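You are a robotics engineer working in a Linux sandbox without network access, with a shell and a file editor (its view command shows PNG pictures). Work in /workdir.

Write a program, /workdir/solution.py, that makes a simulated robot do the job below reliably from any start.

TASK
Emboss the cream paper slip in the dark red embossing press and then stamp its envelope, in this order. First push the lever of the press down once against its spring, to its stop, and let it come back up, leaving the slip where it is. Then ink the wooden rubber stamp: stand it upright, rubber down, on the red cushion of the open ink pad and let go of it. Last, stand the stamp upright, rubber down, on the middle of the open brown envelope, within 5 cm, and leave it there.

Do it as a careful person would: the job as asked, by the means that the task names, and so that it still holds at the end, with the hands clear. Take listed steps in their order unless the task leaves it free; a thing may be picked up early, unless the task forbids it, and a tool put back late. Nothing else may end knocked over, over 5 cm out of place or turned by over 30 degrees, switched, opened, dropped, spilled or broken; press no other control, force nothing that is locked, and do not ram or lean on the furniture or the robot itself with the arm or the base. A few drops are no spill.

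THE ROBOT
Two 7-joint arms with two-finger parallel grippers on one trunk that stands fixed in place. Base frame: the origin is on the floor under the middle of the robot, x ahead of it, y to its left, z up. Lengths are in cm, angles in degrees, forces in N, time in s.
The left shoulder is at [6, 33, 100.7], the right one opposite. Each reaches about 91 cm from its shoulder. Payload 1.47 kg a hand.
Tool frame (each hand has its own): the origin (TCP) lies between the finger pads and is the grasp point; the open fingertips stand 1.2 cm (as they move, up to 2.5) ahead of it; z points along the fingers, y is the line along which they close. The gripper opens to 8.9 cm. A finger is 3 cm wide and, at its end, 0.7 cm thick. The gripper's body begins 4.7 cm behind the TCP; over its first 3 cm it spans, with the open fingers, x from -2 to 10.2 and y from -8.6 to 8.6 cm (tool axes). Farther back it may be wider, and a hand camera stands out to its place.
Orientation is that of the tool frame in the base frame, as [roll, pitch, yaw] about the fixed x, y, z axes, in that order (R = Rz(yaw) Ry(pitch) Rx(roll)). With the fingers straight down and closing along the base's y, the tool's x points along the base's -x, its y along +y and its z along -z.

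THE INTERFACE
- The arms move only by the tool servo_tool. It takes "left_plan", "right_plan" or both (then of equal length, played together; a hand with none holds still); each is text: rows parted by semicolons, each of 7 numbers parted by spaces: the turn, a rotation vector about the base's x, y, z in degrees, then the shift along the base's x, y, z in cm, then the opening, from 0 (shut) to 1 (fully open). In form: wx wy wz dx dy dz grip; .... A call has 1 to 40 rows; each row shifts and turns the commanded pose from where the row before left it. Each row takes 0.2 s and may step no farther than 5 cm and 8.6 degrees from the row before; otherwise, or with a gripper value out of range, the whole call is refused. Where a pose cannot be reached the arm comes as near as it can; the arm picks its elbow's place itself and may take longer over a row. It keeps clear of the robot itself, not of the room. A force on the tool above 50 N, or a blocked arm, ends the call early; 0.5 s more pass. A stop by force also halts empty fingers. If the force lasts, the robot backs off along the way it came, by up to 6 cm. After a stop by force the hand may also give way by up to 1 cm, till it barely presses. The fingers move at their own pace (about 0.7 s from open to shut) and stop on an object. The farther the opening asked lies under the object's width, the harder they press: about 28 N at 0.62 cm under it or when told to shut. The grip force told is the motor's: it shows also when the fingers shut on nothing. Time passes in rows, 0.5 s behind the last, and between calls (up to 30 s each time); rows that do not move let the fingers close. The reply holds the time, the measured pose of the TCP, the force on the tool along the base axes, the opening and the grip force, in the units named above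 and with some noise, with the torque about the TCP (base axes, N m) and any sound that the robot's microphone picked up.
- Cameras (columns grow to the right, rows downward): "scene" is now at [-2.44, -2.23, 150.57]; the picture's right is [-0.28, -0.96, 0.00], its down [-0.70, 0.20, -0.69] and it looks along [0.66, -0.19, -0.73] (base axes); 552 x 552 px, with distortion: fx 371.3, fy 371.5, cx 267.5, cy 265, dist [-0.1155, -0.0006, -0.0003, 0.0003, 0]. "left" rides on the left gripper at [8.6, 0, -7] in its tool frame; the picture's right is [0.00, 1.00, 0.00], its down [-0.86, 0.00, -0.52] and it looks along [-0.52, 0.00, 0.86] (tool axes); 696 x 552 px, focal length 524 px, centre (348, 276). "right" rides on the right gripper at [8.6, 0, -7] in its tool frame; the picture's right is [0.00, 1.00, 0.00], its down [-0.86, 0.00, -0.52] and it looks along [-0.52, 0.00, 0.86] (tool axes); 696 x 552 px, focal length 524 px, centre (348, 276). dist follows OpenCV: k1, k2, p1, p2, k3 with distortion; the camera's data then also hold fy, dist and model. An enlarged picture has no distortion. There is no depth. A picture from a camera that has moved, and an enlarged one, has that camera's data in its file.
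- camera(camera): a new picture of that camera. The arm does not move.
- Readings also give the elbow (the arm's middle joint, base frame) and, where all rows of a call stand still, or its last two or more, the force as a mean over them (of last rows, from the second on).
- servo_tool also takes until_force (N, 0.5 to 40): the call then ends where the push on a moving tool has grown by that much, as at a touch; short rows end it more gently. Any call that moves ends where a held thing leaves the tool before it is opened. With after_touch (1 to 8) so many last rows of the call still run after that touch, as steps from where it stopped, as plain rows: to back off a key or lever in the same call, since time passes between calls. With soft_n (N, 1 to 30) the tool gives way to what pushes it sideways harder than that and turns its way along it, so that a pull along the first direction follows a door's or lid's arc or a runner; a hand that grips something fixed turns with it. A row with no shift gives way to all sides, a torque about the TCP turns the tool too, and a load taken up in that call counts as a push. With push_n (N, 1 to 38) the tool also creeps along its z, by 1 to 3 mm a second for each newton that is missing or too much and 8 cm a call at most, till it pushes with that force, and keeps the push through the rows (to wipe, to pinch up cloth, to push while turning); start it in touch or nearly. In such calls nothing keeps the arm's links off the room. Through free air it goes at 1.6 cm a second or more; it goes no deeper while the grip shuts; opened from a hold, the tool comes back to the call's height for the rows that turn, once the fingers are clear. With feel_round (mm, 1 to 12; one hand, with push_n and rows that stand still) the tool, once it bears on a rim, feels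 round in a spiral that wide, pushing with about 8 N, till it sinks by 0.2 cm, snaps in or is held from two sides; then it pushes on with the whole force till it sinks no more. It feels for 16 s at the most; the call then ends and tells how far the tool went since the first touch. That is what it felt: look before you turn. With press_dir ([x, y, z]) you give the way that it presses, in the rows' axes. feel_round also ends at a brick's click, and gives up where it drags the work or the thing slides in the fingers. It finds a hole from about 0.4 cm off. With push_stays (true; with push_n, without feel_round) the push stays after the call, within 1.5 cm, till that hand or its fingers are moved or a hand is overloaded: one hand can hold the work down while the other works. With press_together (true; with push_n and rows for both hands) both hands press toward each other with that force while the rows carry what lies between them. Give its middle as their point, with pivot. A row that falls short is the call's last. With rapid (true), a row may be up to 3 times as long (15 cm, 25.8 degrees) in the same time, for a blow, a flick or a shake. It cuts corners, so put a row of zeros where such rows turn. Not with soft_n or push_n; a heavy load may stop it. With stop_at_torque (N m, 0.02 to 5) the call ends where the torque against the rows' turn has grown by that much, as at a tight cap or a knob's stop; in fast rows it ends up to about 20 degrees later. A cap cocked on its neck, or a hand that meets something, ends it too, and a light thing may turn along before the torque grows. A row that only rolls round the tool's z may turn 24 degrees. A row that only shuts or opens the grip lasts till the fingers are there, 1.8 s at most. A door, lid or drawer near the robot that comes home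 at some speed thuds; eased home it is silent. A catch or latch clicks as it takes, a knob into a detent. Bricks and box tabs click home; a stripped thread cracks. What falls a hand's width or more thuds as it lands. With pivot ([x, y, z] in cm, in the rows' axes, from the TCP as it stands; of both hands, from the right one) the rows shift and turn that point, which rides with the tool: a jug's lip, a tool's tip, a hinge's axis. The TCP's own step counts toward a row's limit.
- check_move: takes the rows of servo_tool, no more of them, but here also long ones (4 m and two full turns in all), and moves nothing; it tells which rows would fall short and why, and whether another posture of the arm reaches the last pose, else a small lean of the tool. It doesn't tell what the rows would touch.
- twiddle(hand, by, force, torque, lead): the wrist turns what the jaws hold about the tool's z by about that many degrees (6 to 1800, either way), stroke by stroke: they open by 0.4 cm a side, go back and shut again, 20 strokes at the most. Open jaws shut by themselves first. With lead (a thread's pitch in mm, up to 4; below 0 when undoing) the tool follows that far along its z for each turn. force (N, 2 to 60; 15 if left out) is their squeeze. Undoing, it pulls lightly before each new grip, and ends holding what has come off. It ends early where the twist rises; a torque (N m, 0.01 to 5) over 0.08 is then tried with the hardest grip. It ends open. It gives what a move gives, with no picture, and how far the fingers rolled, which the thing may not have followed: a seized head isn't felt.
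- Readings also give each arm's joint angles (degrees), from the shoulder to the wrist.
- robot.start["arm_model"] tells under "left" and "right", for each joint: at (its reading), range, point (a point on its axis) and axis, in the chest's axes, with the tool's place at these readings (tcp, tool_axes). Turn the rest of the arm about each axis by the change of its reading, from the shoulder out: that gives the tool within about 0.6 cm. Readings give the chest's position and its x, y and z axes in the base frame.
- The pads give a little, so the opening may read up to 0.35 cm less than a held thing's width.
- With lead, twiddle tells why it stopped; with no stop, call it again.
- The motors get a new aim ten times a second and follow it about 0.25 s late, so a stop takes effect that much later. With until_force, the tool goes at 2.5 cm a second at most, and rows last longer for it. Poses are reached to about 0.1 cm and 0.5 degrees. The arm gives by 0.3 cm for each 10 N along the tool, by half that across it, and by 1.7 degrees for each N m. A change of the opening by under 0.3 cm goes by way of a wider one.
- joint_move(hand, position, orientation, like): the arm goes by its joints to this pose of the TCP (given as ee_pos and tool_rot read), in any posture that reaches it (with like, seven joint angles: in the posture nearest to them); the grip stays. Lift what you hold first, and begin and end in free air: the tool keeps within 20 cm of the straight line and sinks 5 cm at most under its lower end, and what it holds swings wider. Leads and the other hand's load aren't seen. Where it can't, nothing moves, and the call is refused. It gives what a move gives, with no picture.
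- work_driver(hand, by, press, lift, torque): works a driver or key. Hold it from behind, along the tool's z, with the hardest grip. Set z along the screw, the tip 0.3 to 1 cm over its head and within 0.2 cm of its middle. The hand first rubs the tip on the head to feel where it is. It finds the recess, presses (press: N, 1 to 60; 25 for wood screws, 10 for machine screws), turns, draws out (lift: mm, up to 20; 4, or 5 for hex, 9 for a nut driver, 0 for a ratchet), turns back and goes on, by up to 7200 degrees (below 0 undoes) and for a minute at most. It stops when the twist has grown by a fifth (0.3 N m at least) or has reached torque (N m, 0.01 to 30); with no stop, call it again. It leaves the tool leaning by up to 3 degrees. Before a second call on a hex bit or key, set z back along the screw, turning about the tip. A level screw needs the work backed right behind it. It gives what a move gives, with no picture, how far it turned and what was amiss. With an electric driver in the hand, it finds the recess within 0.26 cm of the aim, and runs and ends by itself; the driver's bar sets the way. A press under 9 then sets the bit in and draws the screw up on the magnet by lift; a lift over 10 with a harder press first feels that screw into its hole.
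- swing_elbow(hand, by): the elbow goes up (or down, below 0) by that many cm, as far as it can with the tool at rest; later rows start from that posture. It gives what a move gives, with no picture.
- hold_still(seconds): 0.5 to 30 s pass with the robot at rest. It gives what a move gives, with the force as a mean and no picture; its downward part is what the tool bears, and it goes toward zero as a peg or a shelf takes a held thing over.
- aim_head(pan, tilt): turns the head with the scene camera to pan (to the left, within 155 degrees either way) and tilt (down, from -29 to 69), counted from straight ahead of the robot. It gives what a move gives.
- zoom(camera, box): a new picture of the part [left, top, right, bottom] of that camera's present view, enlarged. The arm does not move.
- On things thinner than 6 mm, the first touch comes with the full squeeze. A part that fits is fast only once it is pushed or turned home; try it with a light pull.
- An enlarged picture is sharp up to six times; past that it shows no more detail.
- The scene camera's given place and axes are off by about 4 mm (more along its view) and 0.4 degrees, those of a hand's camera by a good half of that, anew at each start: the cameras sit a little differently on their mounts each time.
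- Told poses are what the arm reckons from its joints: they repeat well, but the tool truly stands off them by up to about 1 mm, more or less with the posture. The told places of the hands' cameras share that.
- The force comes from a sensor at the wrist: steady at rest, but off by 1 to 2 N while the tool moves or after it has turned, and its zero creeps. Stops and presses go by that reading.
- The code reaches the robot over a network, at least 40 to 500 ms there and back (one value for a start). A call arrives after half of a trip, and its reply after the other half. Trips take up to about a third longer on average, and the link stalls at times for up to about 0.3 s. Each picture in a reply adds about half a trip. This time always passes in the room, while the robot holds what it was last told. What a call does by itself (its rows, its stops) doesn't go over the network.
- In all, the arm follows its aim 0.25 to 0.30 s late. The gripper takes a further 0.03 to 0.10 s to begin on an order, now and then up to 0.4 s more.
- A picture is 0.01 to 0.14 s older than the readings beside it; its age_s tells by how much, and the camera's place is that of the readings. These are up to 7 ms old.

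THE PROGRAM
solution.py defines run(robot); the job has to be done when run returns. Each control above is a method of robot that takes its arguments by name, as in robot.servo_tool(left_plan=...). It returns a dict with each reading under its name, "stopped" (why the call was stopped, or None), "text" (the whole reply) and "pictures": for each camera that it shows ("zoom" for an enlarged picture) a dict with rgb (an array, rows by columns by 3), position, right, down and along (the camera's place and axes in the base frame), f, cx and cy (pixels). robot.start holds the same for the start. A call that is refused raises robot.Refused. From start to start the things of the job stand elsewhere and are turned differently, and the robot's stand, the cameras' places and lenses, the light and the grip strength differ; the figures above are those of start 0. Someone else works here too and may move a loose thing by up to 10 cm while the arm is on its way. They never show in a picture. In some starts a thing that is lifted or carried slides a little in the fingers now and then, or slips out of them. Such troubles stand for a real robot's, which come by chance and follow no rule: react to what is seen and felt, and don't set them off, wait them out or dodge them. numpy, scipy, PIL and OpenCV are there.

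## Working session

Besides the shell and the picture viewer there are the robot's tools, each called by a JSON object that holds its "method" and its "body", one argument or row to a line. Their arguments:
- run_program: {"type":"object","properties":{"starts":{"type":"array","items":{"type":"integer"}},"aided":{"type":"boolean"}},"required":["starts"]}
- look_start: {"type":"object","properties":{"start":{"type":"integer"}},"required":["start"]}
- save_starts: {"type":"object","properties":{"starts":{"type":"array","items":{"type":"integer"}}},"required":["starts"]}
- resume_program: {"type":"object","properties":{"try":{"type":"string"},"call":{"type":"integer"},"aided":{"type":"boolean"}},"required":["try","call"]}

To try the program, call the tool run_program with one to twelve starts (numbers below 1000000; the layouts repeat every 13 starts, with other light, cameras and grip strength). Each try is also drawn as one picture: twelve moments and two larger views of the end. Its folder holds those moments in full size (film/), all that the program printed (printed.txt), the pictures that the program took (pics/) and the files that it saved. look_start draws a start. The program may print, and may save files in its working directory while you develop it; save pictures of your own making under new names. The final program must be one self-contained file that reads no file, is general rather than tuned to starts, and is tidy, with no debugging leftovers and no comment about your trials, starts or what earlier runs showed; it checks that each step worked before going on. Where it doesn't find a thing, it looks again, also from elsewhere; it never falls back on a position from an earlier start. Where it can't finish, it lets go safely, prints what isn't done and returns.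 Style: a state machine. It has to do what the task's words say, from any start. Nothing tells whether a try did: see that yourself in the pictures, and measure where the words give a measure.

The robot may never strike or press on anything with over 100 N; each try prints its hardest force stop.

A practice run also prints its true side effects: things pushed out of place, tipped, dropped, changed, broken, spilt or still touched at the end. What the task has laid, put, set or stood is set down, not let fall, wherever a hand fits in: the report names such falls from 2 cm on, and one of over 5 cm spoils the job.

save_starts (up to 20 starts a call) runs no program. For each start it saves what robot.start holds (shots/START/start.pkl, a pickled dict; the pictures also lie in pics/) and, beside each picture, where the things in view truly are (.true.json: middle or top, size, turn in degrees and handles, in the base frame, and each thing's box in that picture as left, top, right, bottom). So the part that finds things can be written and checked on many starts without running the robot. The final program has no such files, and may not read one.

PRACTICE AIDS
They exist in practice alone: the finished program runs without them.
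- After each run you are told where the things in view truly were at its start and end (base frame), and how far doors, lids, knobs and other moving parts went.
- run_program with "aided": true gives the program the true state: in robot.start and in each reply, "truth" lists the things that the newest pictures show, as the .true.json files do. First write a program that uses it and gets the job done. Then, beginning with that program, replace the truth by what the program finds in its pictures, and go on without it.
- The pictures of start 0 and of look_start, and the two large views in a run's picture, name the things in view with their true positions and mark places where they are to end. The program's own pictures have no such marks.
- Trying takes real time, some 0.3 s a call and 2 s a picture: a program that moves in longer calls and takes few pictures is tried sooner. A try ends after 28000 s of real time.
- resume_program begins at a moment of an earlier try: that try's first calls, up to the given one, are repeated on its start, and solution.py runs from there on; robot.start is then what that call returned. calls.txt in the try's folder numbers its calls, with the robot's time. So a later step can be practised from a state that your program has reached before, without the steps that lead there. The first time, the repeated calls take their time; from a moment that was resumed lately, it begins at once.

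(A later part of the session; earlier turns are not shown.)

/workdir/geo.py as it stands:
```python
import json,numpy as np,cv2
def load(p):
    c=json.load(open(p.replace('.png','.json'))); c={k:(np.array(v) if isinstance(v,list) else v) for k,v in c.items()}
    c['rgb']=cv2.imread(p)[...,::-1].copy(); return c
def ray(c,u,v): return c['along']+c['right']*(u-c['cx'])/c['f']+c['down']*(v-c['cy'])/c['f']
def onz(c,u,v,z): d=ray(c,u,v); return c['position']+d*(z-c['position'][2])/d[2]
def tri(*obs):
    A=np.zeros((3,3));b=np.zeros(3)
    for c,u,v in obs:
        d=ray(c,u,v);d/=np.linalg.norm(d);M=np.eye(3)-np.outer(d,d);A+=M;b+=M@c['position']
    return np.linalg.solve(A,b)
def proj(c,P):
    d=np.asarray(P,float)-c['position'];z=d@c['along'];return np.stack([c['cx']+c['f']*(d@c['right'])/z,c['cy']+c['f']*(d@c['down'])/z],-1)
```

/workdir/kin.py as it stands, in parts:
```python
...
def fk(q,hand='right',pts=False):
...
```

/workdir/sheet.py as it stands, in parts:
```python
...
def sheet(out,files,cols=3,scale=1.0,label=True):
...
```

{"method": "run_program", "body": {
  "starts": [7,8,9,10,11,12,13,14,15,16,17,18],
  "aided": true
}}

```text
start 7: the program ran to its end; ended at 91 s after 54 calls; force stops 0; side effects: none; picture: runs/007_start7/film.png
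truly, at the start (base frame, cm): embosser lever middle [64.9, -10.0, 84.6], turned to -24.0 degrees (shut -24.0, open 1.0); rubber stamp middle [75.9, -23.4, 78.9], turned -178.0 degrees; ink pad middle [84.0, -4.0, 75.6], turned 180.0 degrees; open kraft envelope middle [83.8, -34.0, 75.0], turned 180.0 degrees; lentil doughnut middle [64.0, 6.4, 76.7]; chutney cup middle [66.9, 11.3, 77.1], turned 180.0 degrees; right tape on the garden painting middle [55.2, -29.6, 75.0], turned -91.0 degrees; steel bowl middle [66.5, 8.3, 76.6], turned 180.0 degrees
truly, at the end (base frame, cm): embosser lever middle [64.9, -10.0, 84.6], turned to -24.0 degrees (shut -24.0, open 1.0); rubber stamp middle [80.9, -34.1, 79.0], turned 169.0 degrees; ink pad middle [84.0, -4.0, 75.6], turned 180.0 degrees; open kraft envelope middle [83.9, -34.0, 75.0], turned 180.0 degrees; striped paper straw middle [90.5, -25.5, 85.2], turned -180.0 degrees; bottom tape on the garden painting middle [61.7, -21.5, 75.1], turned 178.0 degrees; flared glass middle [90.3, -24.1, 82.4], turned 180.0 degrees; left tape on the garden painting middle [66.2, -30.3, 75.0], turned -90.0 degrees; cream paper scrap middle [64.2, -10.0, 76.2], turned 180.0 degrees; card embosser middle [65.0, -10.0, 77.5], turned -90.0 degrees; garden painting middle [60.7, -29.7, 75.0], turned 180.0 degrees; right tape on the garden painting middle [55.2, -29.6, 75.0], turned -91.0 degrees; ink pad lid middle [84.0, -11.3, 75.3], turned to 180.0 degrees (shut 0.0, open 180.0); top tape on the garden painting middle [59.0, -37.8, 75.1], turned 179.0 degrees; left tape on the yellow painting middle [66.2, -44.5, 75.0], turned -90.0 degrees; size seven round brush middle [68.3, 1.3, 75.3], turned 8.0 degrees
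truly, parts that move: embosser lever turns from -24 (shut) to 1 (open) degrees: -24 at the start, -24 to -0.4 on the way, -24 at the end; ink pad lid turns from 0 (shut) to 180 (open) degrees: 180 at the start, 180 to 180 on the way, 180 at the end
az 5 0

start 8: the program ran to its end; ended at 72 s after 54 calls; force stops 0; side effects: none; picture: runs/007_start8/film.png
truly, at the start (base frame, cm): embosser lever middle [64.9, -15.0, 84.6], turned to -24.0 degrees (shut -24.0, open 1.0); rubber stamp middle [81.0, -24.9, 78.9], turned 103.0 degrees; ink pad middle [84.0, -9.0, 75.6], turned 180.0 degrees; open kraft envelope middle [83.8, -39.0, 75.0], turned 180.0 degrees
truly, at the end (base frame, cm): embosser lever middle [64.9, -15.0, 84.6], turned to -24.0 degrees (shut -24.0, open 1.0); rubber stamp middle [80.9, -38.5, 79.0], turned 143.0 degrees; ink pad middle [84.0, -9.0, 75.6], turned -180.0 degrees; open kraft envelope middle [83.9, -39.0, 75.0], turned 180.0 degrees; striped paper straw middle [90.5, -30.5, 85.2], turned -180.0 degrees; cream paper scrap middle [64.2, -15.0, 76.2], turned 180.0 degrees; card embosser middle [65.0, -15.0, 77.5], turned -90.0 degrees; bottom tape on the garden painting middle [61.7, -26.5, 75.1], turned 178.0 degrees; flared glass middle [90.3, -29.1, 82.4], turned 180.0 degrees; left tape on the garden painting middle [66.2, -35.3, 75.0], turned -90.0 degrees; garden painting middle [60.7, -34.7, 75.0], turned 180.0 degrees; ink pad lid middle [84.0, -16.3, 75.3], turned to 180.0 degrees (shut 0.0, open 180.0); size seven round brush middle [68.3, -3.7, 75.3], turned 8.0 degrees; right tape on the garden painting middle [55.2, -34.6, 75.0], turned -91.0 degrees; size double zero fine brush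 middle [66.7, -3.0, 75.2], turned -173.0 degrees; magenta pencil middle [74.0, 1.7, 78.0], turned 7.0 degrees
truly, parts that move: embosser lever turns from -24 (shut) to 1 (open) degrees: -24 at the start, -24 to -0.4 on the way, -24 at the end; ink pad lid turns from 0 (shut) to 180 (open) degrees: 180 at the start, 180 to 180 on the way, 180 at the end
az -30 20
SLIP 43.0 [ 0.   0.1 -0.1] 5 165.0 3.03 []
SLIP 46.8 [ 0.4 -0.4 -0.3] 0 164.0 6.73 []
SLIP 59.5 [ 0.1  0.  -0.3] 2 155.0 3.03 []
SLIP 62.1 [ 0.1  0.  -0.3] 5 144.0 3.07 []
SLIP 66.5 [ 0.2  0.5 -0.4] 0 143.0 6.62 []

start 9: the program ran to its end; ended at 75 s after 54 calls; force stops 0; side effects: none; picture: runs/007_start9/film.png
truly, at the start (base frame, cm): embosser lever middle [64.9, -5.0, 84.6], turned to -24.0 degrees (shut -24.0, open 1.0); rubber stamp middle [77.7, -16.0, 78.9], turned 101.0 degrees; ink pad middle [84.0, 1.0, 75.6], turned 180.0 degrees; open kraft envelope middle [83.8, -29.0, 75.0], turned 180.0 degrees; right tape on the garden painting middle [55.2, -24.6, 75.0], turned -91.0 degrees; garden painting middle [60.7, -24.7, 75.0], turned 180.0 degrees; bottom tape on the garden painting middle [61.7, -16.5, 75.1], turned 178.0 degrees; top tape on the garden painting middle [59.0, -32.8, 75.1], turned 179.0 degrees; right tape on the yellow painting middle [55.4, -39.6, 75.0], turned -90.0 degrees; left tape on the garden painting middle [66.2, -25.3, 75.0], turned -90.0 degrees; cream paper scrap middle [64.2, -5.0, 76.2], turned 180.0 degrees; yellow painting middle [60.8, -39.2, 75.0], turned 180.0 degrees; card embosser middle [65.0, -5.0, 77.5], turned -90.0 degrees; lentil doughnut middle [64.0, 11.4, 76.7]; top tape on the yellow painting middle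 [60.7, -43.9, 75.1], turned -179.0 degrees
truly, at the end (base frame, cm): embosser lever middle [64.9, -5.0, 84.6], turned to -24.0 degrees (shut -24.0, open 1.0); rubber stamp middle [80.6, -29.9, 79.0], turned 137.0 degrees; ink pad middle [84.0, 1.1, 75.6], turned 180.0 degrees; open kraft envelope middle [83.7, -28.9, 75.0], turned 179.0 degrees; striped paper straw middle [90.5, -20.5, 85.2], turned -180.0 degrees; left tape on the garden painting middle [66.2, -25.3, 75.0], turned -90.0 degrees; flared glass middle [90.3, -19.1, 82.4], turned 180.0 degrees; garden painting middle [60.7, -24.7, 75.0], turned 180.0 degrees; bottom tape on the garden painting middle [61.7, -16.5, 75.1], turned 178.0 degrees; right tape on the garden painting middle [55.2, -24.6, 75.0], turned -91.0 degrees; top tape on the garden painting middle [59.0, -32.8, 75.1], turned 179.0 degrees; cream paper scrap middle [64.2, -5.0, 76.2], turned 180.0 degrees; card embosser middle [65.0, -5.0, 77.5], turned -90.0 degrees; left tape on the yellow painting middle [66.2, -39.5, 75.0], turned -90.0 degrees; yellow painting middle [60.8, -39.2, 75.0], turned 180.0 degrees; pink test scrap middle [73.4, -42.0, 75.0], turned -179.0 degrees
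truly, parts that move: embosser lever turns from -24 (shut) to 1 (open) degrees: -24 at the start, -24 to -0.3 on the way, -24 at the end; ink pad lid turns from 0 (shut) to 180 (open) degrees: 180 at the start, 180 to 180 on the way, 180 at the end
az -30 20
SLIP 38.0 [ 0.1  0.1 -0.1] 4 100.0 3.08 []
SLIP 46.9 [ 0.5 -0.2 -0.4] 0 161.0 6.61 []
SLIP 64.3 [-0.2  0.  -0. ] 9 139.0 3.04 []
SLIP 70.2 [-0.1 -0.9 -0.3] 0 137.0 6.68 []

start 10: the program ran to its end; ended at 74 s after 54 calls; force stops 0; side effects: none; picture: runs/007_start10/film.png
truly, at the start (base frame, cm): embosser lever middle [64.9, -10.0, 84.6], turned to -24.0 degrees (shut -24.0, open 1.0); rubber stamp middle [79.2, -21.5, 78.9], turned 116.0 degrees; ink pad middle [84.0, -4.0, 75.6], turned 180.0 degrees; open kraft envelope middle [83.8, -34.0, 75.0], turned 180.0 degrees; lentil doughnut middle [64.0, 6.4, 76.7]; right tape on the garden painting middle [55.2, -29.6, 75.0], turned -91.0 degrees
truly, at the end (base frame, cm): embosser lever middle [64.9, -10.0, 84.6], turned to -24.0 degrees (shut -24.0, open 1.0); rubber stamp middle [80.9, -34.1, 79.0], turned 146.0 degrees; ink pad middle [84.1, -4.1, 75.6], turned 180.0 degrees; open kraft envelope middle [83.9, -34.0, 75.0], turned 180.0 degrees; striped paper straw middle [90.5, -25.5, 85.2], turned -180.0 degrees; bottom tape on the garden painting middle [61.7, -21.5, 75.1], turned 178.0 degrees; flared glass middle [90.3, -24.1, 82.4], turned 180.0 degrees; left tape on the garden painting middle [66.2, -30.3, 75.0], turned -90.0 degrees; cream paper scrap middle [64.2, -10.0, 76.2], turned 180.0 degrees; card embosser middle [65.0, -10.0, 77.5], turned -90.0 degrees; garden painting middle [60.7, -29.7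, 75.0], turned 180.0 degrees; right tape on the garden painting middle [55.2, -29.6, 75.0], turned -91.0 degrees; ink pad lid middle [84.0, -11.3, 75.3], turned to 180.0 degrees (shut 0.0, open 180.0); top tape on the garden painting middle [59.0, -37.8, 75.1], turned 179.0 degrees; left tape on the yellow painting middle [66.2, -44.5, 75.0], turned -90.0 degrees; size seven round brush middle [68.3, 1.3, 75.3], turned 8.0 degrees
truly, parts that move: embosser lever turns from -24 (shut) to 1 (open) degrees: -24 at the start, -24 to -0.4 on the way, -24 at the end; ink pad lid turns from 0 (shut) to 180 (open) degrees: 180 at the start, 180 to 180 on the way, 180 at the end
az -25 15

start 11: the program ran to its end; ended at 69 s after 54 calls; force stops 0; side effects: none; picture: runs/007_start11/film.png
truly, at the start (base frame, cm): embosser lever middle [64.9, -10.0, 84.6], turned to -24.0 degrees (shut -24.0, open 1.0); rubber stamp middle [78.8, -21.7, 78.9], turned -88.0 degrees; ink pad middle [84.0, -4.0, 75.6], turned -180.0 degrees; open kraft envelope middle [83.9, -34.0, 75.0], turned 180.0 degrees; right tape on the garden painting middle [55.3, -29.6, 75.0], turned -90.0 degrees; right tape on the yellow painting middle [55.4, -44.5, 75.0], turned -90.0 degrees; top tape on the garden painting middle [59.1, -37.8, 75.1], turned 179.0 degrees; garden painting middle [60.7, -29.7, 75.0], turned 180.0 degrees; yellow painting middle [60.8, -44.2, 75.0], turned 180.0 degrees; top tape on the yellow painting middle [60.7, -48.9, 75.1], turned -179.0 degrees; bottom tape on the garden painting middle [61.7, -21.5, 75.1], turned 178.0 degrees; size six round brush middle [62.3, -49.5, 75.4], turned -177.0 degrees; left tape on the garden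 painting middle [66.2, -30.3, 75.0], turned -90.0 degrees; left tape on the yellow painting middle [66.2, -44.5, 75.0], turned -90.0 degrees; lentil doughnut middle [64.0, 6.4, 76.7]; chutney cup middle [66.9, 11.4, 77.1], turned 180.0 degrees
truly, at the end (base frame, cm): embosser lever middle [64.9, -10.0, 84.6], turned to -24.0 degrees (shut -24.0, open 1.0); rubber stamp middle [80.9, -34.0, 79.0], turned -48.0 degrees; ink pad middle [84.0, -4.0, 75.6], turned -180.0 degrees; open kraft envelope middle [83.9, -34.0, 75.0], turned 180.0 degrees; striped paper straw middle [90.5, -25.5, 85.2], turned -180.0 degrees; bottom tape on the garden painting middle [61.7, -21.5, 75.1], turned 178.0 degrees; flared glass middle [90.3, -24.0, 82.4], turned 180.0 degrees; left tape on the garden painting middle [66.2, -30.3, 75.0], turned -90.0 degrees; cream paper scrap middle [64.2, -10.0, 76.2], turned 180.0 degrees; card embosser middle [65.0, -10.0, 77.5], turned -90.0 degrees; garden painting middle [60.7, -29.7, 75.0], turned 180.0 degrees; right tape on the garden painting middle [55.3, -29.6, 75.0], turned -90.0 degrees; ink pad lid middle [84.0, -11.2, 75.3], turned to 180.0 degrees (shut 0.0, open 180.0); top tape on the garden painting middle [59.1, -37.8, 75.1], turned 179.0 degrees; left tape on the yellow painting middle [66.2, -44.5, 75.0], turned -90.0 degrees; size seven round brush middle [68.3, 1.3, 75.3], turned 8.0 degrees
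truly, parts that move: embosser lever turns from -24 (shut) to 1 (open) degrees: -24 at the start, -24 to -0.4 on the way, -24 at the end; ink pad lid turns from 0 (shut) to 180 (open) degrees: 180 at the start, 180 to 180 on the way, 180 at the end
az -30 20

start 12: the program ran to its end; ended at 84 s after 54 calls; force stops 0; side effects: none; picture: runs/007_start12/film.png
truly, at the start (base frame, cm): embosser lever middle [64.9, -10.0, 84.6], turned to -24.0 degrees (shut -24.0, open 1.0); rubber stamp middle [81.4, -20.6, 78.9], turned 67.0 degrees; ink pad middle [84.0, -4.0, 75.6], turned 180.0 degrees; open kraft envelope middle [83.8, -34.0, 75.0], turned 180.0 degrees; lentil doughnut middle [64.0, 6.4, 76.7]
truly, at the end (base frame, cm): embosser lever middle [64.9, -10.0, 84.6], turned to -24.0 degrees (shut -24.0, open 1.0); rubber stamp middle [80.8, -34.0, 79.0], turned 0.0 degrees; ink pad middle [84.0, -4.0, 75.6], turned 180.0 degrees; open kraft envelope middle [83.9, -34.0, 75.0], turned 180.0 degrees; striped paper straw middle [90.5, -25.5, 85.2], turned -180.0 degrees; bottom tape on the garden painting middle [61.7, -21.5, 75.1], turned 178.0 degrees; flared glass middle [90.3, -24.1, 82.4], turned 180.0 degrees; left tape on the garden painting middle [66.2, -30.3, 75.0], turned -90.0 degrees; cream paper scrap middle [64.2, -10.0, 76.2], turned 180.0 degrees; card embosser middle [65.0, -10.0, 77.5], turned -90.0 degrees; garden painting middle [60.7, -29.7, 75.0], turned 180.0 degrees; right tape on the garden painting middle [55.2, -29.6, 75.0], turned -91.0 degrees; ink pad lid middle [84.0, -11.3, 75.3], turned to 180.0 degrees (shut 0.0, open 180.0); top tape on the garden painting middle [59.0, -37.8, 75.1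], turned 179.0 degrees; left tape on the yellow painting middle [66.2, -44.5, 75.0], turned -90.0 degrees; size seven round brush middle [68.3, 1.3, 75.3], turned 8.0 degrees
truly, parts that move: embosser lever turns from -24 (shut) to 1 (open) degrees: -24 at the start, -24 to -0.4 on the way, -24 at the end; ink pad lid turns from 0 (shut) to 180 (open) degrees: 180 at the start, 180 to 180 on the way, 180 at the end
az 40 -15
SLIP 45.0 [-0.1 -0.   0. ] 2 21.0 3.05 []
SLIP 52.0 [ 0.  -0.2 -0.1] 0 21.0 6.69 []

start 13: the program ran to its end; ended at 89 s after 54 calls; force stops 0; side effects: none; picture: runs/007_start13/film.png
truly, at the start (base frame, cm): embosser lever middle [64.9, -10.0, 84.6], turned to -24.0 degrees (shut -24.0, open 1.0); rubber stamp middle [70.8, -34.0, 78.9], turned 14.0 degrees; ink pad middle [84.0, -4.0, 75.6], turned 180.0 degrees; open kraft envelope middle [83.8, -34.0, 75.0], turned 180.0 degrees; lentil doughnut middle [64.0, 6.4, 76.7]; chutney cup middle [66.9, 11.3, 77.1], turned 180.0 degrees; right tape on the garden painting middle [55.2, -29.6, 75.0], turned -91.0 degrees; steel bowl middle [66.5, 8.3, 76.6], turned 180.0 degrees; lentil doughnut middle [69.1, 6.6, 76.6]; size double zero fine brush middle [66.8, 2.0, 75.2], turned -173.0 degrees; size seven round brush middle [68.3, 1.3, 75.3], turned 8.0 degrees; right tape on the yellow painting middle [55.4, -44.6, 75.0], turned -90.0 degrees; magenta pencil middle [74.0, 6.7, 78.0], turned 7.0 degrees; cream paper scrap middle [64.2, -10.0, 76.2], turned 180.0 degrees; top tape on the garden painting middle [59.0, -37.8, 75.1], turned 179.0 degrees
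truly, at the end (base frame, cm): embosser lever middle [64.9, -10.0, 84.6], turned to -24.0 degrees (shut -24.0, open 1.0); rubber stamp middle [80.9, -34.0, 79.0], turned -11.0 degrees; ink pad middle [84.1, -4.0, 75.6], turned 180.0 degrees; open kraft envelope middle [83.9, -34.0, 75.0], turned 180.0 degrees; striped paper straw middle [90.5, -25.5, 85.2], turned -180.0 degrees; bottom tape on the garden painting middle [61.7, -21.5, 75.1], turned 178.0 degrees; flared glass middle [90.3, -24.1, 82.4], turned 180.0 degrees; left tape on the garden painting middle [66.2, -30.3, 75.0], turned -90.0 degrees; cream paper scrap middle [64.2, -10.0, 76.2], turned 180.0 degrees; card embosser middle [65.0, -10.0, 77.5], turned -90.0 degrees; garden painting middle [60.7, -29.7, 75.0], turned 180.0 degrees; right tape on the garden painting middle [55.2, -29.6, 75.0], turned -91.0 degrees; ink pad lid middle [84.1, -11.3, 75.3], turned to 180.0 degrees (shut 0.0, open 180.0); top tape on the garden painting middle [59.0, -37.8, 75.1], turned 179.0 degrees; left tape on the yellow painting middle [66.2, -44.5, 75.0], turned -90.0 degrees; size seven round brush middle [68.3, 1.3, 75.3], turned 8.0 degrees
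truly, parts that move: embosser lever turns from -24 (shut) to 1 (open) degrees: -24 at the start, -24 to -0.4 on the way, -24 at the end; ink pad lid turns from 0 (shut) to 180 (open) degrees: 180 at the start, 180 to 180 on the way, 180 at the end
az 15 -10

start 14: the program ran to its end; ended at 69 s after 54 calls; force stops 0; side effects: none; picture: runs/007_start14/film.png
truly, at the start (base frame, cm): embosser lever middle [64.9, -10.0, 84.6], turned to -24.0 degrees (shut -24.0, open 1.0); rubber stamp middle [77.0, -21.1, 78.9], turned -157.0 degrees; ink pad middle [84.0, -4.0, 75.6], turned 180.0 degrees; open kraft envelope middle [83.8, -34.0, 75.0], turned 180.0 degrees; lentil doughnut middle [64.0, 6.4, 76.7]; chutney cup middle [66.9, 11.3, 77.1], turned 180.0 degrees; steel bowl middle [66.5, 8.3, 76.6], turned 180.0 degrees; size double zero fine brush middle [66.8, 2.0, 75.2], turned -173.0 degrees; lentil doughnut middle [69.1, 6.6, 76.6]; size seven round brush middle [68.3, 1.3, 75.3], turned 8.0 degrees; cream paper scrap middle [64.2, -10.0, 76.2], turned 180.0 degrees
truly, at the end (base frame, cm): embosser lever middle [64.9, -10.0, 84.6], turned to -24.0 degrees (shut -24.0, open 1.0); rubber stamp middle [80.8, -34.0, 79.0], turned 168.0 degrees; ink pad middle [84.0, -4.0, 75.6], turned 180.0 degrees; open kraft envelope middle [83.9, -34.0, 75.0], turned 180.0 degrees; striped paper straw middle [90.5, -25.5, 85.2], turned -180.0 degrees; bottom tape on the garden painting middle [61.7, -21.5, 75.1], turned 178.0 degrees; flared glass middle [90.3, -24.1, 82.4], turned 180.0 degrees; left tape on the garden painting middle [66.2, -30.3, 75.0], turned -90.0 degrees; cream paper scrap middle [64.2, -10.0, 76.2],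 turned 180.0 degrees; card embosser middle [65.0, -10.0, 77.5], turned -90.0 degrees; garden painting middle [60.7, -29.7, 75.0], turned 180.0 degrees; right tape on the garden painting middle [55.2, -29.6, 75.0], turned -91.0 degrees; ink pad lid middle [84.0, -11.3, 75.3], turned to 180.0 degrees (shut 0.0, open 180.0); top tape on the garden painting middle [59.0, -37.8, 75.1], turned 179.0 degrees; left tape on the yellow painting middle [66.2, -44.5, 75.0], turned -90.0 degrees; size seven round brush middle [68.3, 1.3, 75.3], turned 8.0 degrees
truly, parts that move: embosser lever turns from -24 (shut) to 1 (open) degrees: -24 at the start, -24 to -0.4 on the way, -24 at the end; ink pad lid turns from 0 (shut) to 180 (open) degrees: 180 at the start, 180 to 180 on the way, 180 at the end
az 15 -10

start 15: the program ran to its end; ended at 73 s after 54 calls; force stops 0; side effects: none; picture: runs/007_start15/film.png
truly, at the start (base frame, cm): embosser lever middle [64.9, -15.0, 84.6], turned to -24.0 degrees (shut -24.0, open 1.0); rubber stamp middle [70.3, -40.2, 78.9], turned -101.0 degrees; ink pad middle [84.0, -9.0, 75.6], turned 180.0 degrees; open kraft envelope middle [83.8, -39.0, 75.0], turned 180.0 degrees; lentil doughnut middle [64.0, 1.4, 76.7]; chutney cup middle [66.9, 6.3, 77.1], turned 180.0 degrees; steel bowl middle [66.5, 3.3, 76.6], turned 180.0 degrees; size double zero fine brush middle [66.7, -3.0, 75.2], turned -173.0 degrees; lentil doughnut middle [69.1, 1.6, 76.6]; cream paper scrap middle [64.2, -15.0, 76.2], turned 180.0 degrees; size seven round brush middle [68.3, -3.7, 75.3], turned 8.0 degrees; magenta pencil middle [74.0, 1.7, 78.0], turned 7.0 degrees; card embosser middle [65.0, -15.0, 77.5], turned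 -90.0 degrees
truly, at the end (base frame, cm): embosser lever middle [64.9, -15.0, 84.6], turned to -24.0 degrees (shut -24.0, open 1.0); rubber stamp middle [80.9, -38.9, 79.0], turned -49.0 degrees; ink pad middle [84.0, -9.0, 75.6], turned 180.0 degrees; open kraft envelope middle [83.9, -39.0, 75.0], turned 180.0 degrees; striped paper straw middle [90.5, -30.5, 85.2], turned -180.0 degrees; cream paper scrap middle [64.2, -15.0, 76.2], turned 180.0 degrees; card embosser middle [65.0, -15.0, 77.5], turned -90.0 degrees; bottom tape on the garden painting middle [61.7, -26.5, 75.1], turned 178.0 degrees; flared glass middle [90.3, -29.1, 82.4], turned 180.0 degrees; left tape on the garden painting middle [66.2, -35.3, 75.0], turned -90.0 degrees; garden painting middle [60.7, -34.7, 75.0], turned 180.0 degrees; ink pad lid middle [84.0, -16.3, 75.3], turned to 180.0 degrees (shut 0.0, open 180.0); size seven round brush middle [68.3, -3.7, 75.3], turned 8.0 degrees; right tape on the garden painting middle [55.2, -34.6, 75.0], turned -91.0 degrees; size double zero fine brush middle [66.7, -3.0, 75.2], turned -173.0 degrees; magenta pencil middle [74.0, 1.7, 78.0], turned 7.0 degrees
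truly, parts that move: embosser lever turns from -24 (shut) to 1 (open) degrees: -24 at the start, -24 to -0.4 on the way, -24 at the end; ink pad lid turns from 0 (shut) to 180 (open) degrees: 180 at the start, 180 to 180 on the way, 180 at the end
az -30 20

start 16: the program ran to its end; ended at 74 s after 54 calls; force stops 0; side effects: none; picture: runs/007_start16/film.png
truly, at the start (base frame, cm): embosser lever middle [64.9, -10.0, 84.6], turned to -24.0 degrees (shut -24.0, open 1.0); rubber stamp middle [72.0, -27.1, 78.9], turned 85.0 degrees; ink pad middle [84.0, -4.0, 75.6], turned 180.0 degrees; open kraft envelope middle [83.8, -34.0, 75.0], turned 180.0 degrees; right tape on the garden painting middle [55.2, -29.6, 75.0], turned -91.0 degrees; garden painting middle [60.7, -29.7, 75.0], turned 180.0 degrees; bottom tape on the garden painting middle [61.7, -21.5, 75.1], turned 178.0 degrees; top tape on the garden painting middle [59.0, -37.8, 75.1], turned 179.0 degrees; right tape on the yellow painting middle [55.4, -44.6, 75.0], turned -90.0 degrees; left tape on the garden painting middle [66.2, -30.3, 75.0], turned -90.0 degrees; yellow painting middle [60.8, -44.2, 75.0], turned 180.0 degrees; cream paper scrap middle [64.2, -10.0, 76.2], turned 180.0 degrees
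truly, at the end (base frame, cm): embosser lever middle [64.9, -10.0, 84.6], turned to -24.0 degrees (shut -24.0, open 1.0); rubber stamp middle [80.9, -33.7, 79.0], turned 129.0 degrees; ink pad middle [84.1, -4.2, 75.6], turned 179.0 degrees; open kraft envelope middle [83.9, -34.0, 75.0], turned 180.0 degrees; striped paper straw middle [90.5, -25.5, 85.2], turned -180.0 degrees; bottom tape on the garden painting middle [61.7, -21.5, 75.1], turned 178.0 degrees; flared glass middle [90.3, -24.1, 82.4], turned 180.0 degrees; left tape on the garden painting middle [66.2, -30.3, 75.0], turned -90.0 degrees; cream paper scrap middle [64.2, -10.0, 76.2], turned 180.0 degrees; card embosser middle [65.0, -10.0, 77.5], turned -90.0 degrees; garden painting middle [60.7, -29.7, 75.0], turned 180.0 degrees; right tape on the garden painting middle [55.2, -29.6, 75.0], turned -91.0 degrees; ink pad lid middle [84.0, -11.4, 75.3], turned to 180.0 degrees (shut 0.0, open 180.0); top tape on the garden painting middle [59.0, -37.8, 75.1], turned 179.0 degrees; left tape on the yellow painting middle [66.2, -44.5, 75.0], turned -90.0 degrees; size seven round brush middle [68.3, 1.3, 75.3], turned 8.0 degrees
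truly, parts that move: embosser lever turns from -24 (shut) to 1 (open) degrees: -24 at the start, -24 to -0.3 on the way, -24 at the end; ink pad lid turns from 0 (shut) to 180 (open) degrees: 180 at the start, 180 to 180 on the way, 180 at the end
az -30 20
SLIP 46.5 [ 0.2 -0.  -0.2] 0 150.0 6.72 []
SLIP 61.2 [-0.2 -0.1  0. ] 3 141.0 3.04 []
SLIP 63.8 [-0.3 -0.1  0.1] 5 129.0 3.08 []
SLIP 69.2 [ 0.1  0.3 -0.1] 0 129.0 6.72 []

start 17: the program ran to its end; ended at 87 s after 54 calls; force stops 0; side effects: none; picture: runs/007_start17/film.png
truly, at the start (base frame, cm): embosser lever middle [64.9, -10.0, 84.6], turned to -24.0 degrees (shut -24.0, open 1.0); rubber stamp middle [70.6, -30.8, 78.9], turned 52.0 degrees; ink pad middle [84.0, -4.0, 75.6], turned 180.0 degrees; open kraft envelope middle [83.8, -34.0, 75.0], turned 180.0 degrees; lentil doughnut middle [64.0, 6.4, 76.7]; chutney cup middle [66.9, 11.3, 77.1], turned 180.0 degrees
truly, at the end (base frame, cm): embosser lever middle [64.9, -10.0, 84.6], turned to -24.0 degrees (shut -24.0, open 1.0); rubber stamp middle [80.8, -33.7, 79.0], turned -7.0 degrees; ink pad middle [84.0, -4.0, 75.6], turned 180.0 degrees; open kraft envelope middle [83.9, -34.0, 75.0], turned 180.0 degrees; striped paper straw middle [90.5, -25.5, 85.2], turned -180.0 degrees; bottom tape on the garden painting middle [61.7, -21.5, 75.1], turned 178.0 degrees; flared glass middle [90.3, -24.1, 82.4], turned 180.0 degrees; left tape on the garden painting middle [66.2, -30.3, 75.0], turned -90.0 degrees; cream paper scrap middle [64.2, -10.0, 76.2], turned 180.0 degrees; card embosser middle [65.0, -10.0, 77.5], turned -90.0 degrees; garden painting middle [60.7, -29.7, 75.0], turned 180.0 degrees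; right tape on the garden painting middle [55.2, -29.6, 75.0], turned -91.0 degrees; ink pad lid middle [84.0, -11.3, 75.3], turned to 180.0 degrees (shut 0.0, open 180.0); top tape on the garden painting middle [59.0, -37.8, 75.1], turned 179.0 degrees; left tape on the yellow painting middle [66.2, -44.5, 75.0], turned -90.0 degrees; size seven round brush middle [68.3, 1.3, 75.3], turned 8.0 degrees
truly, parts that move: embosser lever turns from -24 (shut) to 1 (open) degrees: -24 at the start, -24 to -0.3 on the way, -24 at the end; ink pad lid turns from 0 (shut) to 180 (open) degrees: 180 at the start, 180 to 180 on the way, 180 at the end
az 40 -15
SLIP 46.2 [-0.2  0.1 -0.2] 5 15.0 3.07 []
SLIP 53.4 [ 0.1 -0.3 -0.3] 0 15.0 6.64 []
SLIP 70.0 [-0.1 -0.  -0. ] 3 5.0 3.07 []
SLIP 80.3 [ 0.   0.5 -0. ] 0 -7.0 6.64 []

start 18: the program ran to its end; ended at 74 s after 54 calls; force stops 0; side effects: none; picture: runs/007_start18/film.png
truly, at the start (base frame, cm): embosser lever middle [64.9, -15.0, 84.6], turned to -24.0 degrees (shut -24.0, open 1.0); rubber stamp middle [71.8, -39.1, 78.9], turned 78.0 degrees; ink pad middle [84.0, -9.0, 75.6], turned -180.0 degrees; open kraft envelope middle [83.9, -39.0, 75.0], turned 180.0 degrees; lentil doughnut middle [64.0, 1.4, 76.7]; right tape on the garden painting middle [55.3, -34.6, 75.0], turned -90.0 degrees; right tape on the yellow painting middle [55.4, -49.5, 75.0], turned -90.0 degrees; chutney cup middle [66.9, 6.4, 77.1], turned 180.0 degrees; top tape on the garden painting middle [59.1, -42.8, 75.1], turned 179.0 degrees; steel bowl middle [66.5, 3.3, 76.6], turned 180.0 degrees; lentil doughnut middle [69.1, 1.6, 76.6]; size double zero fine brush middle [66.8, -3.0, 75.2],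 turned -173.0 degrees; garden painting middle [60.7, -34.7, 75.0], turned 180.0 degrees; yellow painting middle [60.8, -49.2, 75.0], turned 180.0 degrees; size seven round brush middle [68.3, -3.7, 75.3], turned 8.0 degrees; cream paper scrap middle [64.2, -15.0, 76.2], turned -180.0 degrees
truly, at the end (base frame, cm): embosser lever middle [64.9, -15.0, 84.6], turned to -24.0 degrees (shut -24.0, open 1.0); rubber stamp middle [81.0, -39.0, 79.0], turned 129.0 degrees; ink pad middle [84.0, -9.0, 75.6], turned -180.0 degrees; open kraft envelope middle [83.9, -38.9, 75.0], turned 180.0 degrees; striped paper straw middle [90.5, -30.5, 85.2], turned -180.0 degrees; cream paper scrap middle [64.2, -15.0, 76.2], turned -180.0 degrees; card embosser middle [65.0, -15.0, 77.5], turned -90.0 degrees; bottom tape on the garden painting middle [61.7, -26.5, 75.1], turned 178.0 degrees; flared glass middle [90.3, -29.0, 82.4], turned 180.0 degrees; left tape on the garden painting middle [66.2, -35.3, 75.0], turned -90.0 degrees; garden painting middle [60.7, -34.7, 75.0], turned 180.0 degrees; ink pad lid middle [84.0, -16.2, 75.3], turned to 180.0 degrees (shut 0.0, open 180.0); size seven round brush middle [68.3, -3.7, 75.3], turned 8.0 degrees; right tape on the garden painting middle [55.3, -34.6, 75.0], turned -90.0 degrees; size double zero fine brush middle [66.8, -3.0, 75.2], turned -173.0 degrees; magenta pencil middle [74.0, 1.7, 78.0], turned 7.0 degrees
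truly, parts that move: embosser lever turns from -24 (shut) to 1 (open) degrees: -24 at the start, -24 to -0.4 on the way, -24 at the end; ink pad lid turns from 0 (shut) to 180 (open) degrees: 180 at the start, 180 to 180 on the way, 180 at the end
az -30 20
SLIP 44.2 [0.1 0.2 0.2] 0 151.0 3.04 []
```

```bash
cd /workdir; cp solution.py aided_v1.py; cat > data.py <<'E'
import glob,pickle,json,os,numpy as np
from geo import load
def shots(pattern='runs/00[67]_*'):
    out=[]
    for d in sorted(glob.glob(pattern),key=lambda d:(d.split('_')[0],int(d.split('start')[-1].split('_')[0]))):
        if not os.path.exists(d+'/shots.pkl'): continue
        S=pickle.load(open(d+'/shots.pkl','rb')); F=sorted(glob.glob(d+'/pics/*_right.png'))[1:]
        assert len(S)==len(F),(d,len(S),len(F))
        for i,(s,f) in enumerate(zip(S,F)): out.append(dict(run=d,i=i,file=f,tag=s[0],W=s[2],tcp=s[3],width=s[4]))
    return out
E
python3 -c "
from data import *; from sheet import sheet
D=shots(); print(len(D),[(d['i'],d['tag']) for d in D[:17]])
sheet('v/a.png',[d['file'] for d in D if d['i']==1],5,.5)
"; du -sh runs; df -h /workdir | tail -1
```

```text
360 [(0, 'survey'), (1, 'survey'), (2, 'press'), (3, 'pressed'), (4, 'press'), (5, 'survey'), (6, 'over'), (7, 'hover'), (8, 'near'), (9, 'at'), (10, 'held'), (11, 'held'), (12, 'placed'), (13, 'hover'), (14, 'near'), (15, 'at'), (16, 'held')]
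375M	runs
/dev/vda        252G  1.9G   80G   3% /
```

View /workdir/v/a.png

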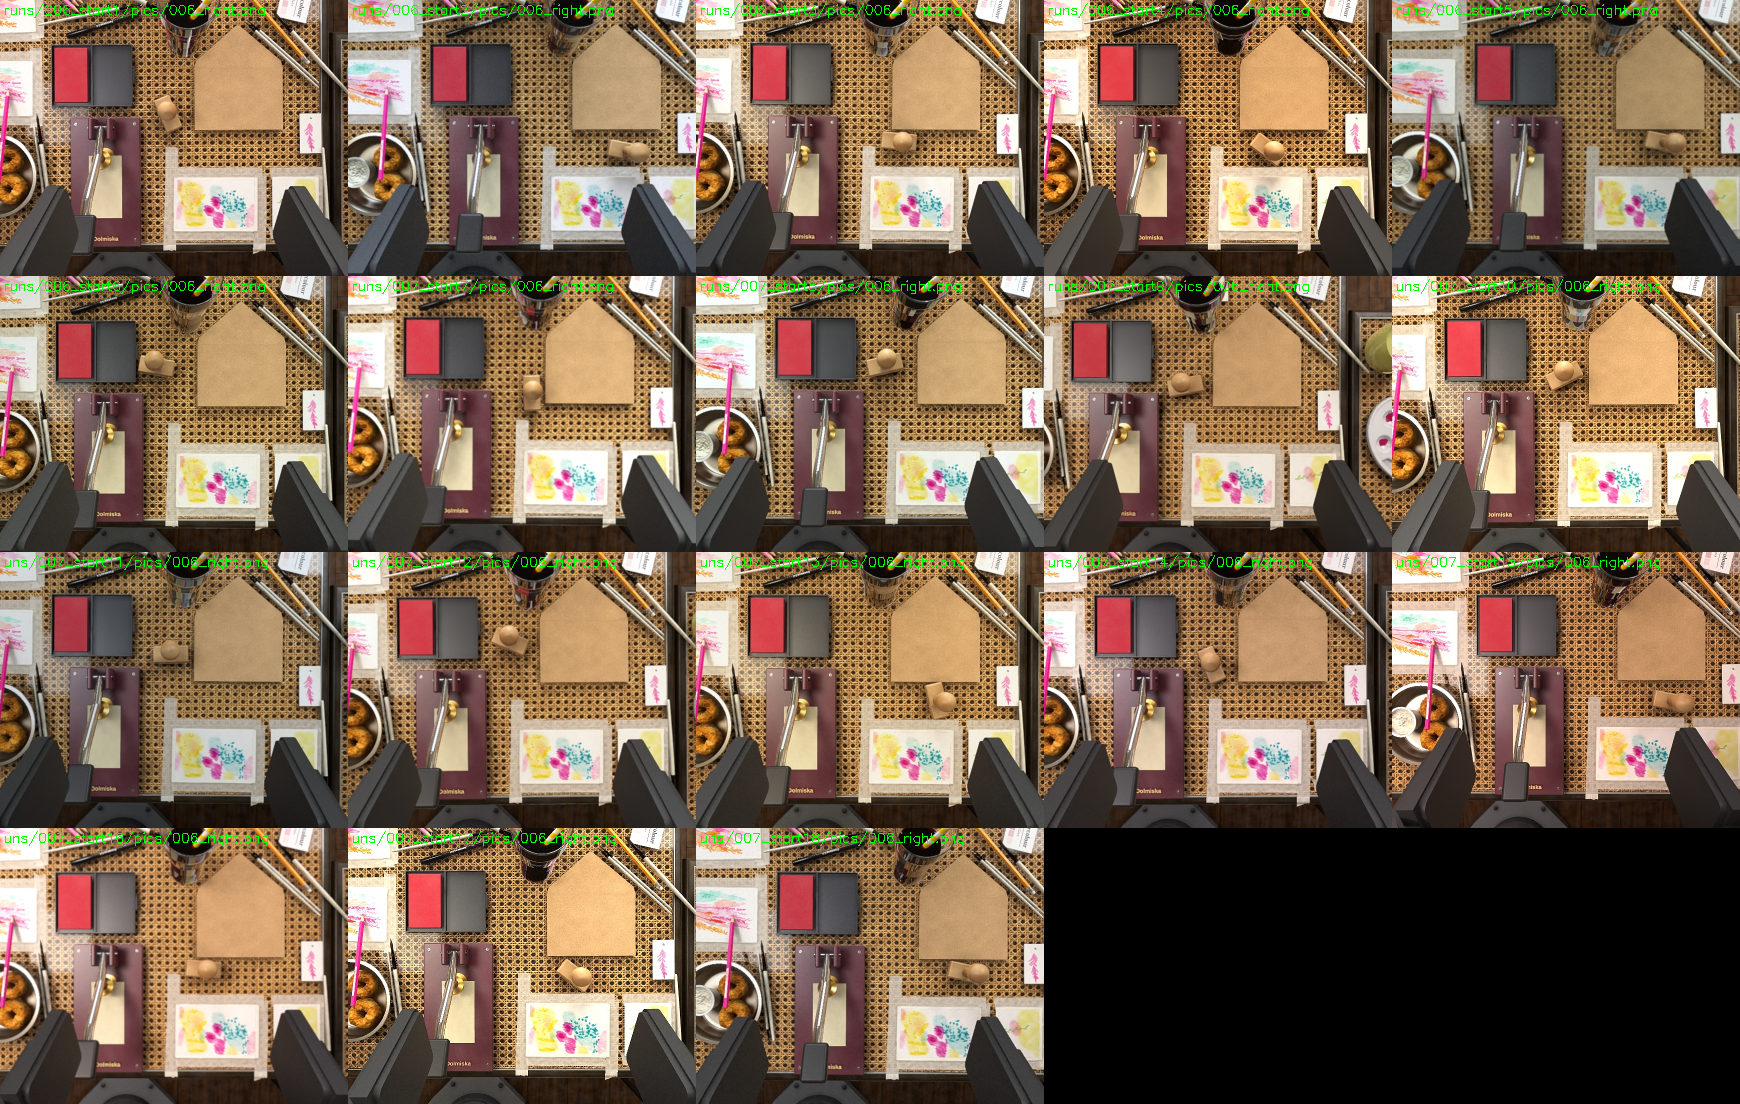

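```bash
cd /workdir; cat > st.py <<'E'
from data import *; from geo import *
D=shots(); import collections
St=collections.defaultdict(list)
for d in D:
    if d['i'] not in (0,1,2,6): continue
    c=load(d['file']); W=d['W']; o=W['ink pad']['centre'][1]+4
    hsv=cv2.cvtColor(cv2.GaussianBlur(c['rgb'].astype(np.float32)/255,(0,0),1.2),cv2.COLOR_RGB2HSV)
    P={'cush':[(84+a,-4+b+o,76.1) for a in(-4,0,4) for b in(-2,2)],'press':[(a,-10+b+o,76.2) for a in(63,67,72) for b in(-5,-4,5)],'slip':[(a,-12+o,76.2) for a in(60,63,66)],'env':[(80+a,-34+b+o,75) for a in(-2,0,5) for b in(-5,0,5)],'knob':[np.array(W['rubber stamp']['handles'][0])+[a,b,0] for a in(-.8,0,.8) for b in(-.8,0,.8)]}
    if d['i']==2: P['paddle']=[(60.5+a,-10+b+o,89) for a in(-1,1) for b in(-1,1)]
    for n,pts in P.items():
        for u,v in proj(c,pts):
            if 2<u<693 and 2<v<549 and (v<365 or 170<u<530): h=hsv[int(v),int(u)].copy(); h[0]=(h[0]+180)%360-180; St[n].append(h)
np.set_printoptions(precision=2,suppress=True)
for n,v in St.items(): print(n,len(v),*np.percentile(v,[0,2,10,50,90,98,100],axis=0).T)
c=load('runs/004_start0/pics/005_right.png')
s=4;x0,y0=290,190
im=cv2.resize(c['rgb'][y0:420,x0:420,::-1],None,fx=s,fy=s,interpolation=cv2.INTER_CUBIC); raw=im.copy()
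base=np.array([70.8,-34,75]);a=np.radians(14);R=np.array([[np.cos(a),-np.sin(a),0],[np.sin(a),np.cos(a),0],[0,0,1]])
def dr(P,col):
    for u,v in proj(c,base+np.array(P)@R.T): cv2.circle(im,(int((u-x0)*s),int((v-y0)*s)),1,col,-1)
t=np.linspace(0,6.28,40)
for z,r in [(2.0,.8),(3.3,.7),(5,1.3),(6.1,1.6),(7,1.3),(7.8,0)]: dr(np.c_[r*np.cos(t),r*np.sin(t),t*0+z],(0,255,0))
for z in (0.3,2.0):
    for k in np.linspace(-1,1,15): dr([(3.1*k,1.6,z),(3.1*k,-1.6,z),(3.1,1.6*k,z),(-3.1,1.6*k,z)],(255,0,0))
cv2.imwrite('v/a.png',np.hstack([raw,im]))
E
python3 st.py
```

```text
cush 273 [-8.15 -7.67 -5.9  -4.07 -2.41 -1.89 -1.28] [0.62 0.64 0.65 0.68 0.7  0.71 0.72] [0.65 0.66 0.71 0.83 0.92 0.96 0.99]
press 551 [-38.2  -18.26 -13.84  -6.6    3.13  13.26  28.89] [0.04 0.16 0.23 0.37 0.46 0.49 0.52] [0.28 0.31 0.35 0.43 0.57 0.69 0.79]
slip 168 [-159.14    5.02   32.71   41.83   51.17   53.62   66.83] [0.02 0.04 0.14 0.24 0.3  0.32 0.33] [0.22 0.26 0.34 0.86 0.96 0.99 1.  ]
env 521 [27.71 28.03 29.39 32.25 34.93 35.65 37.42] [0.36 0.37 0.4  0.45 0.5  0.51 0.51] [0.63 0.67 0.72 0.82 0.91 0.97 0.99]
knob 546 [23.92 26.51 27.73 30.37 33.94 36.26 47.18] [0.32 0.37 0.41 0.51 0.61 0.64 0.67] [0.4  0.43 0.49 0.68 0.92 0.99 1.  ]
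paddle 72 [-161.13 -153.16 -147.31   17.66   70.48  144.13  179.37] [0.01 0.01 0.02 0.06 0.13 0.17 0.19] [0.23 0.25 0.25 0.3  0.33 0.35 0.36]
```

View /workdir/v/a.png

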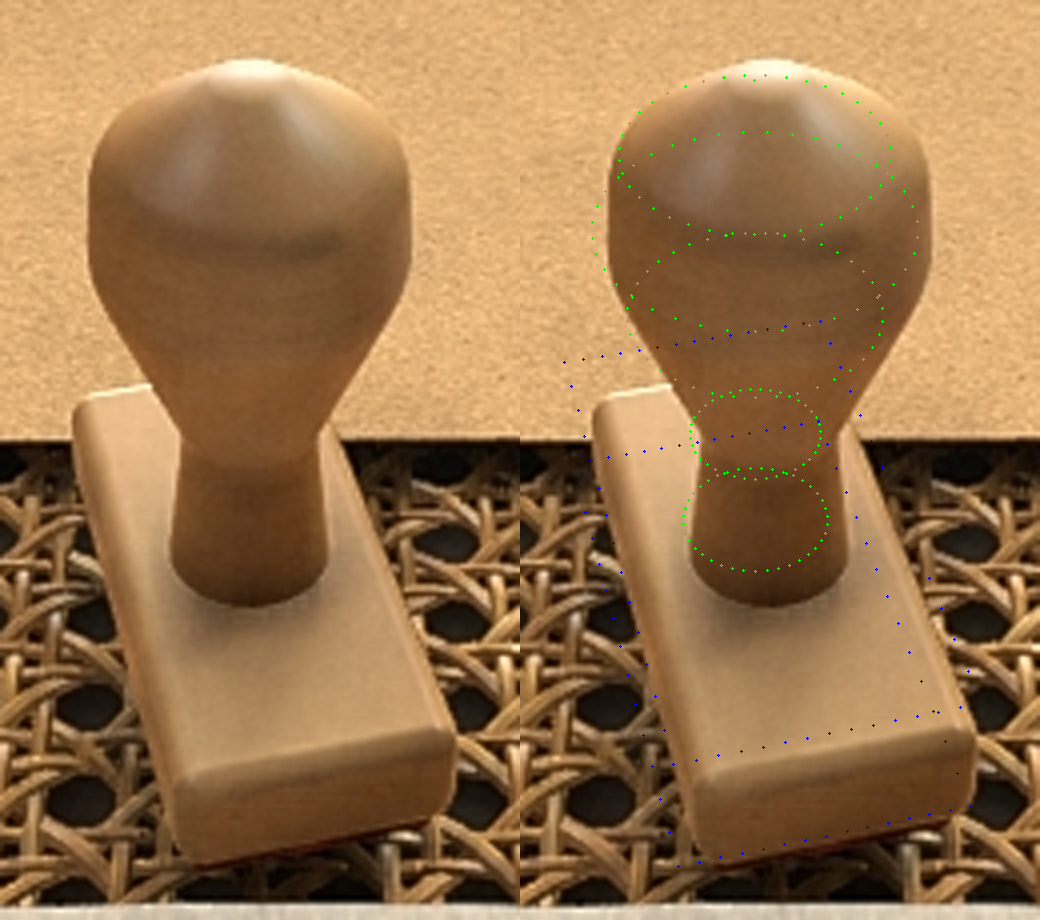

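```bash
cd /workdir; cat > clr.py <<'E'
import re,glob,pickle,sys,numpy as np
from kin import *
def clearance(q,ly):
    T,A,P=fk(q,pts=True); w=P[5]; ax=np.cross(A[:,2],P[6]-w); ax/=np.linalg.norm(ax)
    q2=np.array(q,float);q2[4]+=1; a5=Ro.from_matrix(fk(q2)[1]@A.T).as_rotvec();a5/=np.linalg.norm(a5)
    if a5@(P[3]-w)<0:a5=-a5
    lev=np.array([(x,ly+dy,90.3-(x-58)*.45) for x in np.linspace(58,63,6) for dy in(-1.6,0,1.6)])
    caps=[(w-6*ax,w+6*ax,4.2),(w,w+30*a5,4.5),(P[6]-12*A[:,2],T-8*A[:,2],4.2)]
    return min((np.linalg.norm(lev[:,None]-np.linspace(a,b,30)[None],axis=2).min()-r,i) for i,(a,b,r) in enumerate(caps))
if __name__=='__main__':
  for d in sorted(glob.glob('runs/00[67]_*')):
    ly=pickle.load(open(d+'/shots.pkl','rb'))[0][2]['embosser lever']['pivot'][1]
    L=[l for l in open(d+'/log.txt')][8:]
    Q=[[float(v) for v in re.findall(r'\[([- \d]+)\]',l)[0].split()] for l in L]
    c=[clearance(q,ly) for q in Q]
    print(d,open(d+'/printed.txt').readline().strip(),'pick %.1f (%d)'%min(c[:5]),Q[2],'pad %.1f (%d)'%min(c[5:11]),'repick %.1f'%min(c[11:])[0])
  print([ (t['size'],t['foot_top_z']) for n,t in pickle.load(open(d+'/shots.pkl','rb'))[-1][2].items() if n in('flared glass','striped paper straw')])
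E
python3 clr.py
```

```text
runs/006_start1 az 15 -10 pick 7.8 (0) [-12.0, 37.0, 23.0, 106.0, 2.0, 4.0, -24.0] pad 3.8 (0) repick 4.3
runs/006_start2 az -30 20 pick 12.9 (2) [15.0, 26.0, -20.0, 115.0, -55.0, 15.0, 85.0] pad 4.3 (0) repick 2.3
runs/006_start3 az -30 20 pick 8.2 (2) [25.0, 28.0, -20.0, 111.0, -51.0, 15.0, 82.0] pad 4.9 (0) repick 3.0
runs/006_start4 az 40 -15 pick 18.4 (2) [-29.0, 29.0, 28.0, 112.0, 43.0, 21.0, -87.0] pad 3.7 (1) repick 4.8
runs/006_start5 az -30 20 pick 13.1 (2) [18.0, 28.0, -24.0, 112.0, -48.0, 14.0, 81.0] pad 5.1 (0) repick 2.7
runs/006_start6 az 40 -15 pick 13.2 (0) [-22.0, 54.0, 38.0, 80.0, 0.0, 28.0, -55.0] pad 4.0 (0) repick 3.3
runs/007_start10 az -25 15 pick 4.2 (0) [26.0, 40.0, -18.0, 95.0, -28.0, 15.0, 56.0] pad 5.4 (0) repick 3.5
runs/007_start11 az -30 20 pick 3.0 (0) [28.0, 40.0, -20.0, 94.0, -30.0, 18.0, 64.0] pad 4.8 (0) repick 2.1
runs/007_start12 az 40 -15 pick 14.1 (0) [-24.0, 54.0, 39.0, 81.0, -1.0, 28.0, -54.0] pad 3.7 (0) repick 3.8
runs/007_start13 az 15 -10 pick 15.5 (0) [-23.0, 26.0, 26.0, 121.0, 35.0, -1.0, -53.0] pad 3.5 (1) repick 3.9
runs/007_start14 az 15 -10 pick 8.2 (0) [-12.0, 37.0, 22.0, 105.0, 2.0, 5.0, -24.0] pad 3.2 (0) repick 4.4
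runs/007_start15 az -30 20 pick 13.6 (2) [16.0, 27.0, -22.0, 115.0, -52.0, 14.0, 84.0] pad 4.6 (0) repick 3.2
runs/007_start16 az -30 20 pick 8.6 (2) [25.0, 28.0, -19.0, 111.0, -52.0, 16.0, 83.0] pad 4.9 (0) repick 3.0
runs/007_start17 az 40 -15 pick 19.1 (2) [-28.0, 28.0, 26.0, 112.0, 45.0, 22.0, -88.0] pad 4.1 (1) repick 4.3
runs/007_start18 az -30 20 pick 12.3 (2) [19.0, 29.0, -24.0, 112.0, -48.0, 14.0, 80.0] pad 4.7 (0) repick 2.9
runs/007_start7 az 5 0 pick 8.3 (0) [-2.0, 33.0, 9.0, 110.0, -4.0, -1.0, -4.0] pad 2.9 (0) repick 3.5
runs/007_start8 az -30 20 pick 1.3 (0) [27.0, 44.0, -22.0, 89.0, -23.0, 20.0, 58.0] pad 3.2 (0) repick 2.7
runs/007_start9 az -30 20 pick 4.8 (0) [31.0, 40.0, -18.0, 94.0, -33.0, 20.0, 66.0] pad 6.1 (0) repick 3.7
[([0.8, 0.8, 19.7], [75.9, 94.5]), ([8.1, 7.9, 14.8], [75.0, 89.8])]
```

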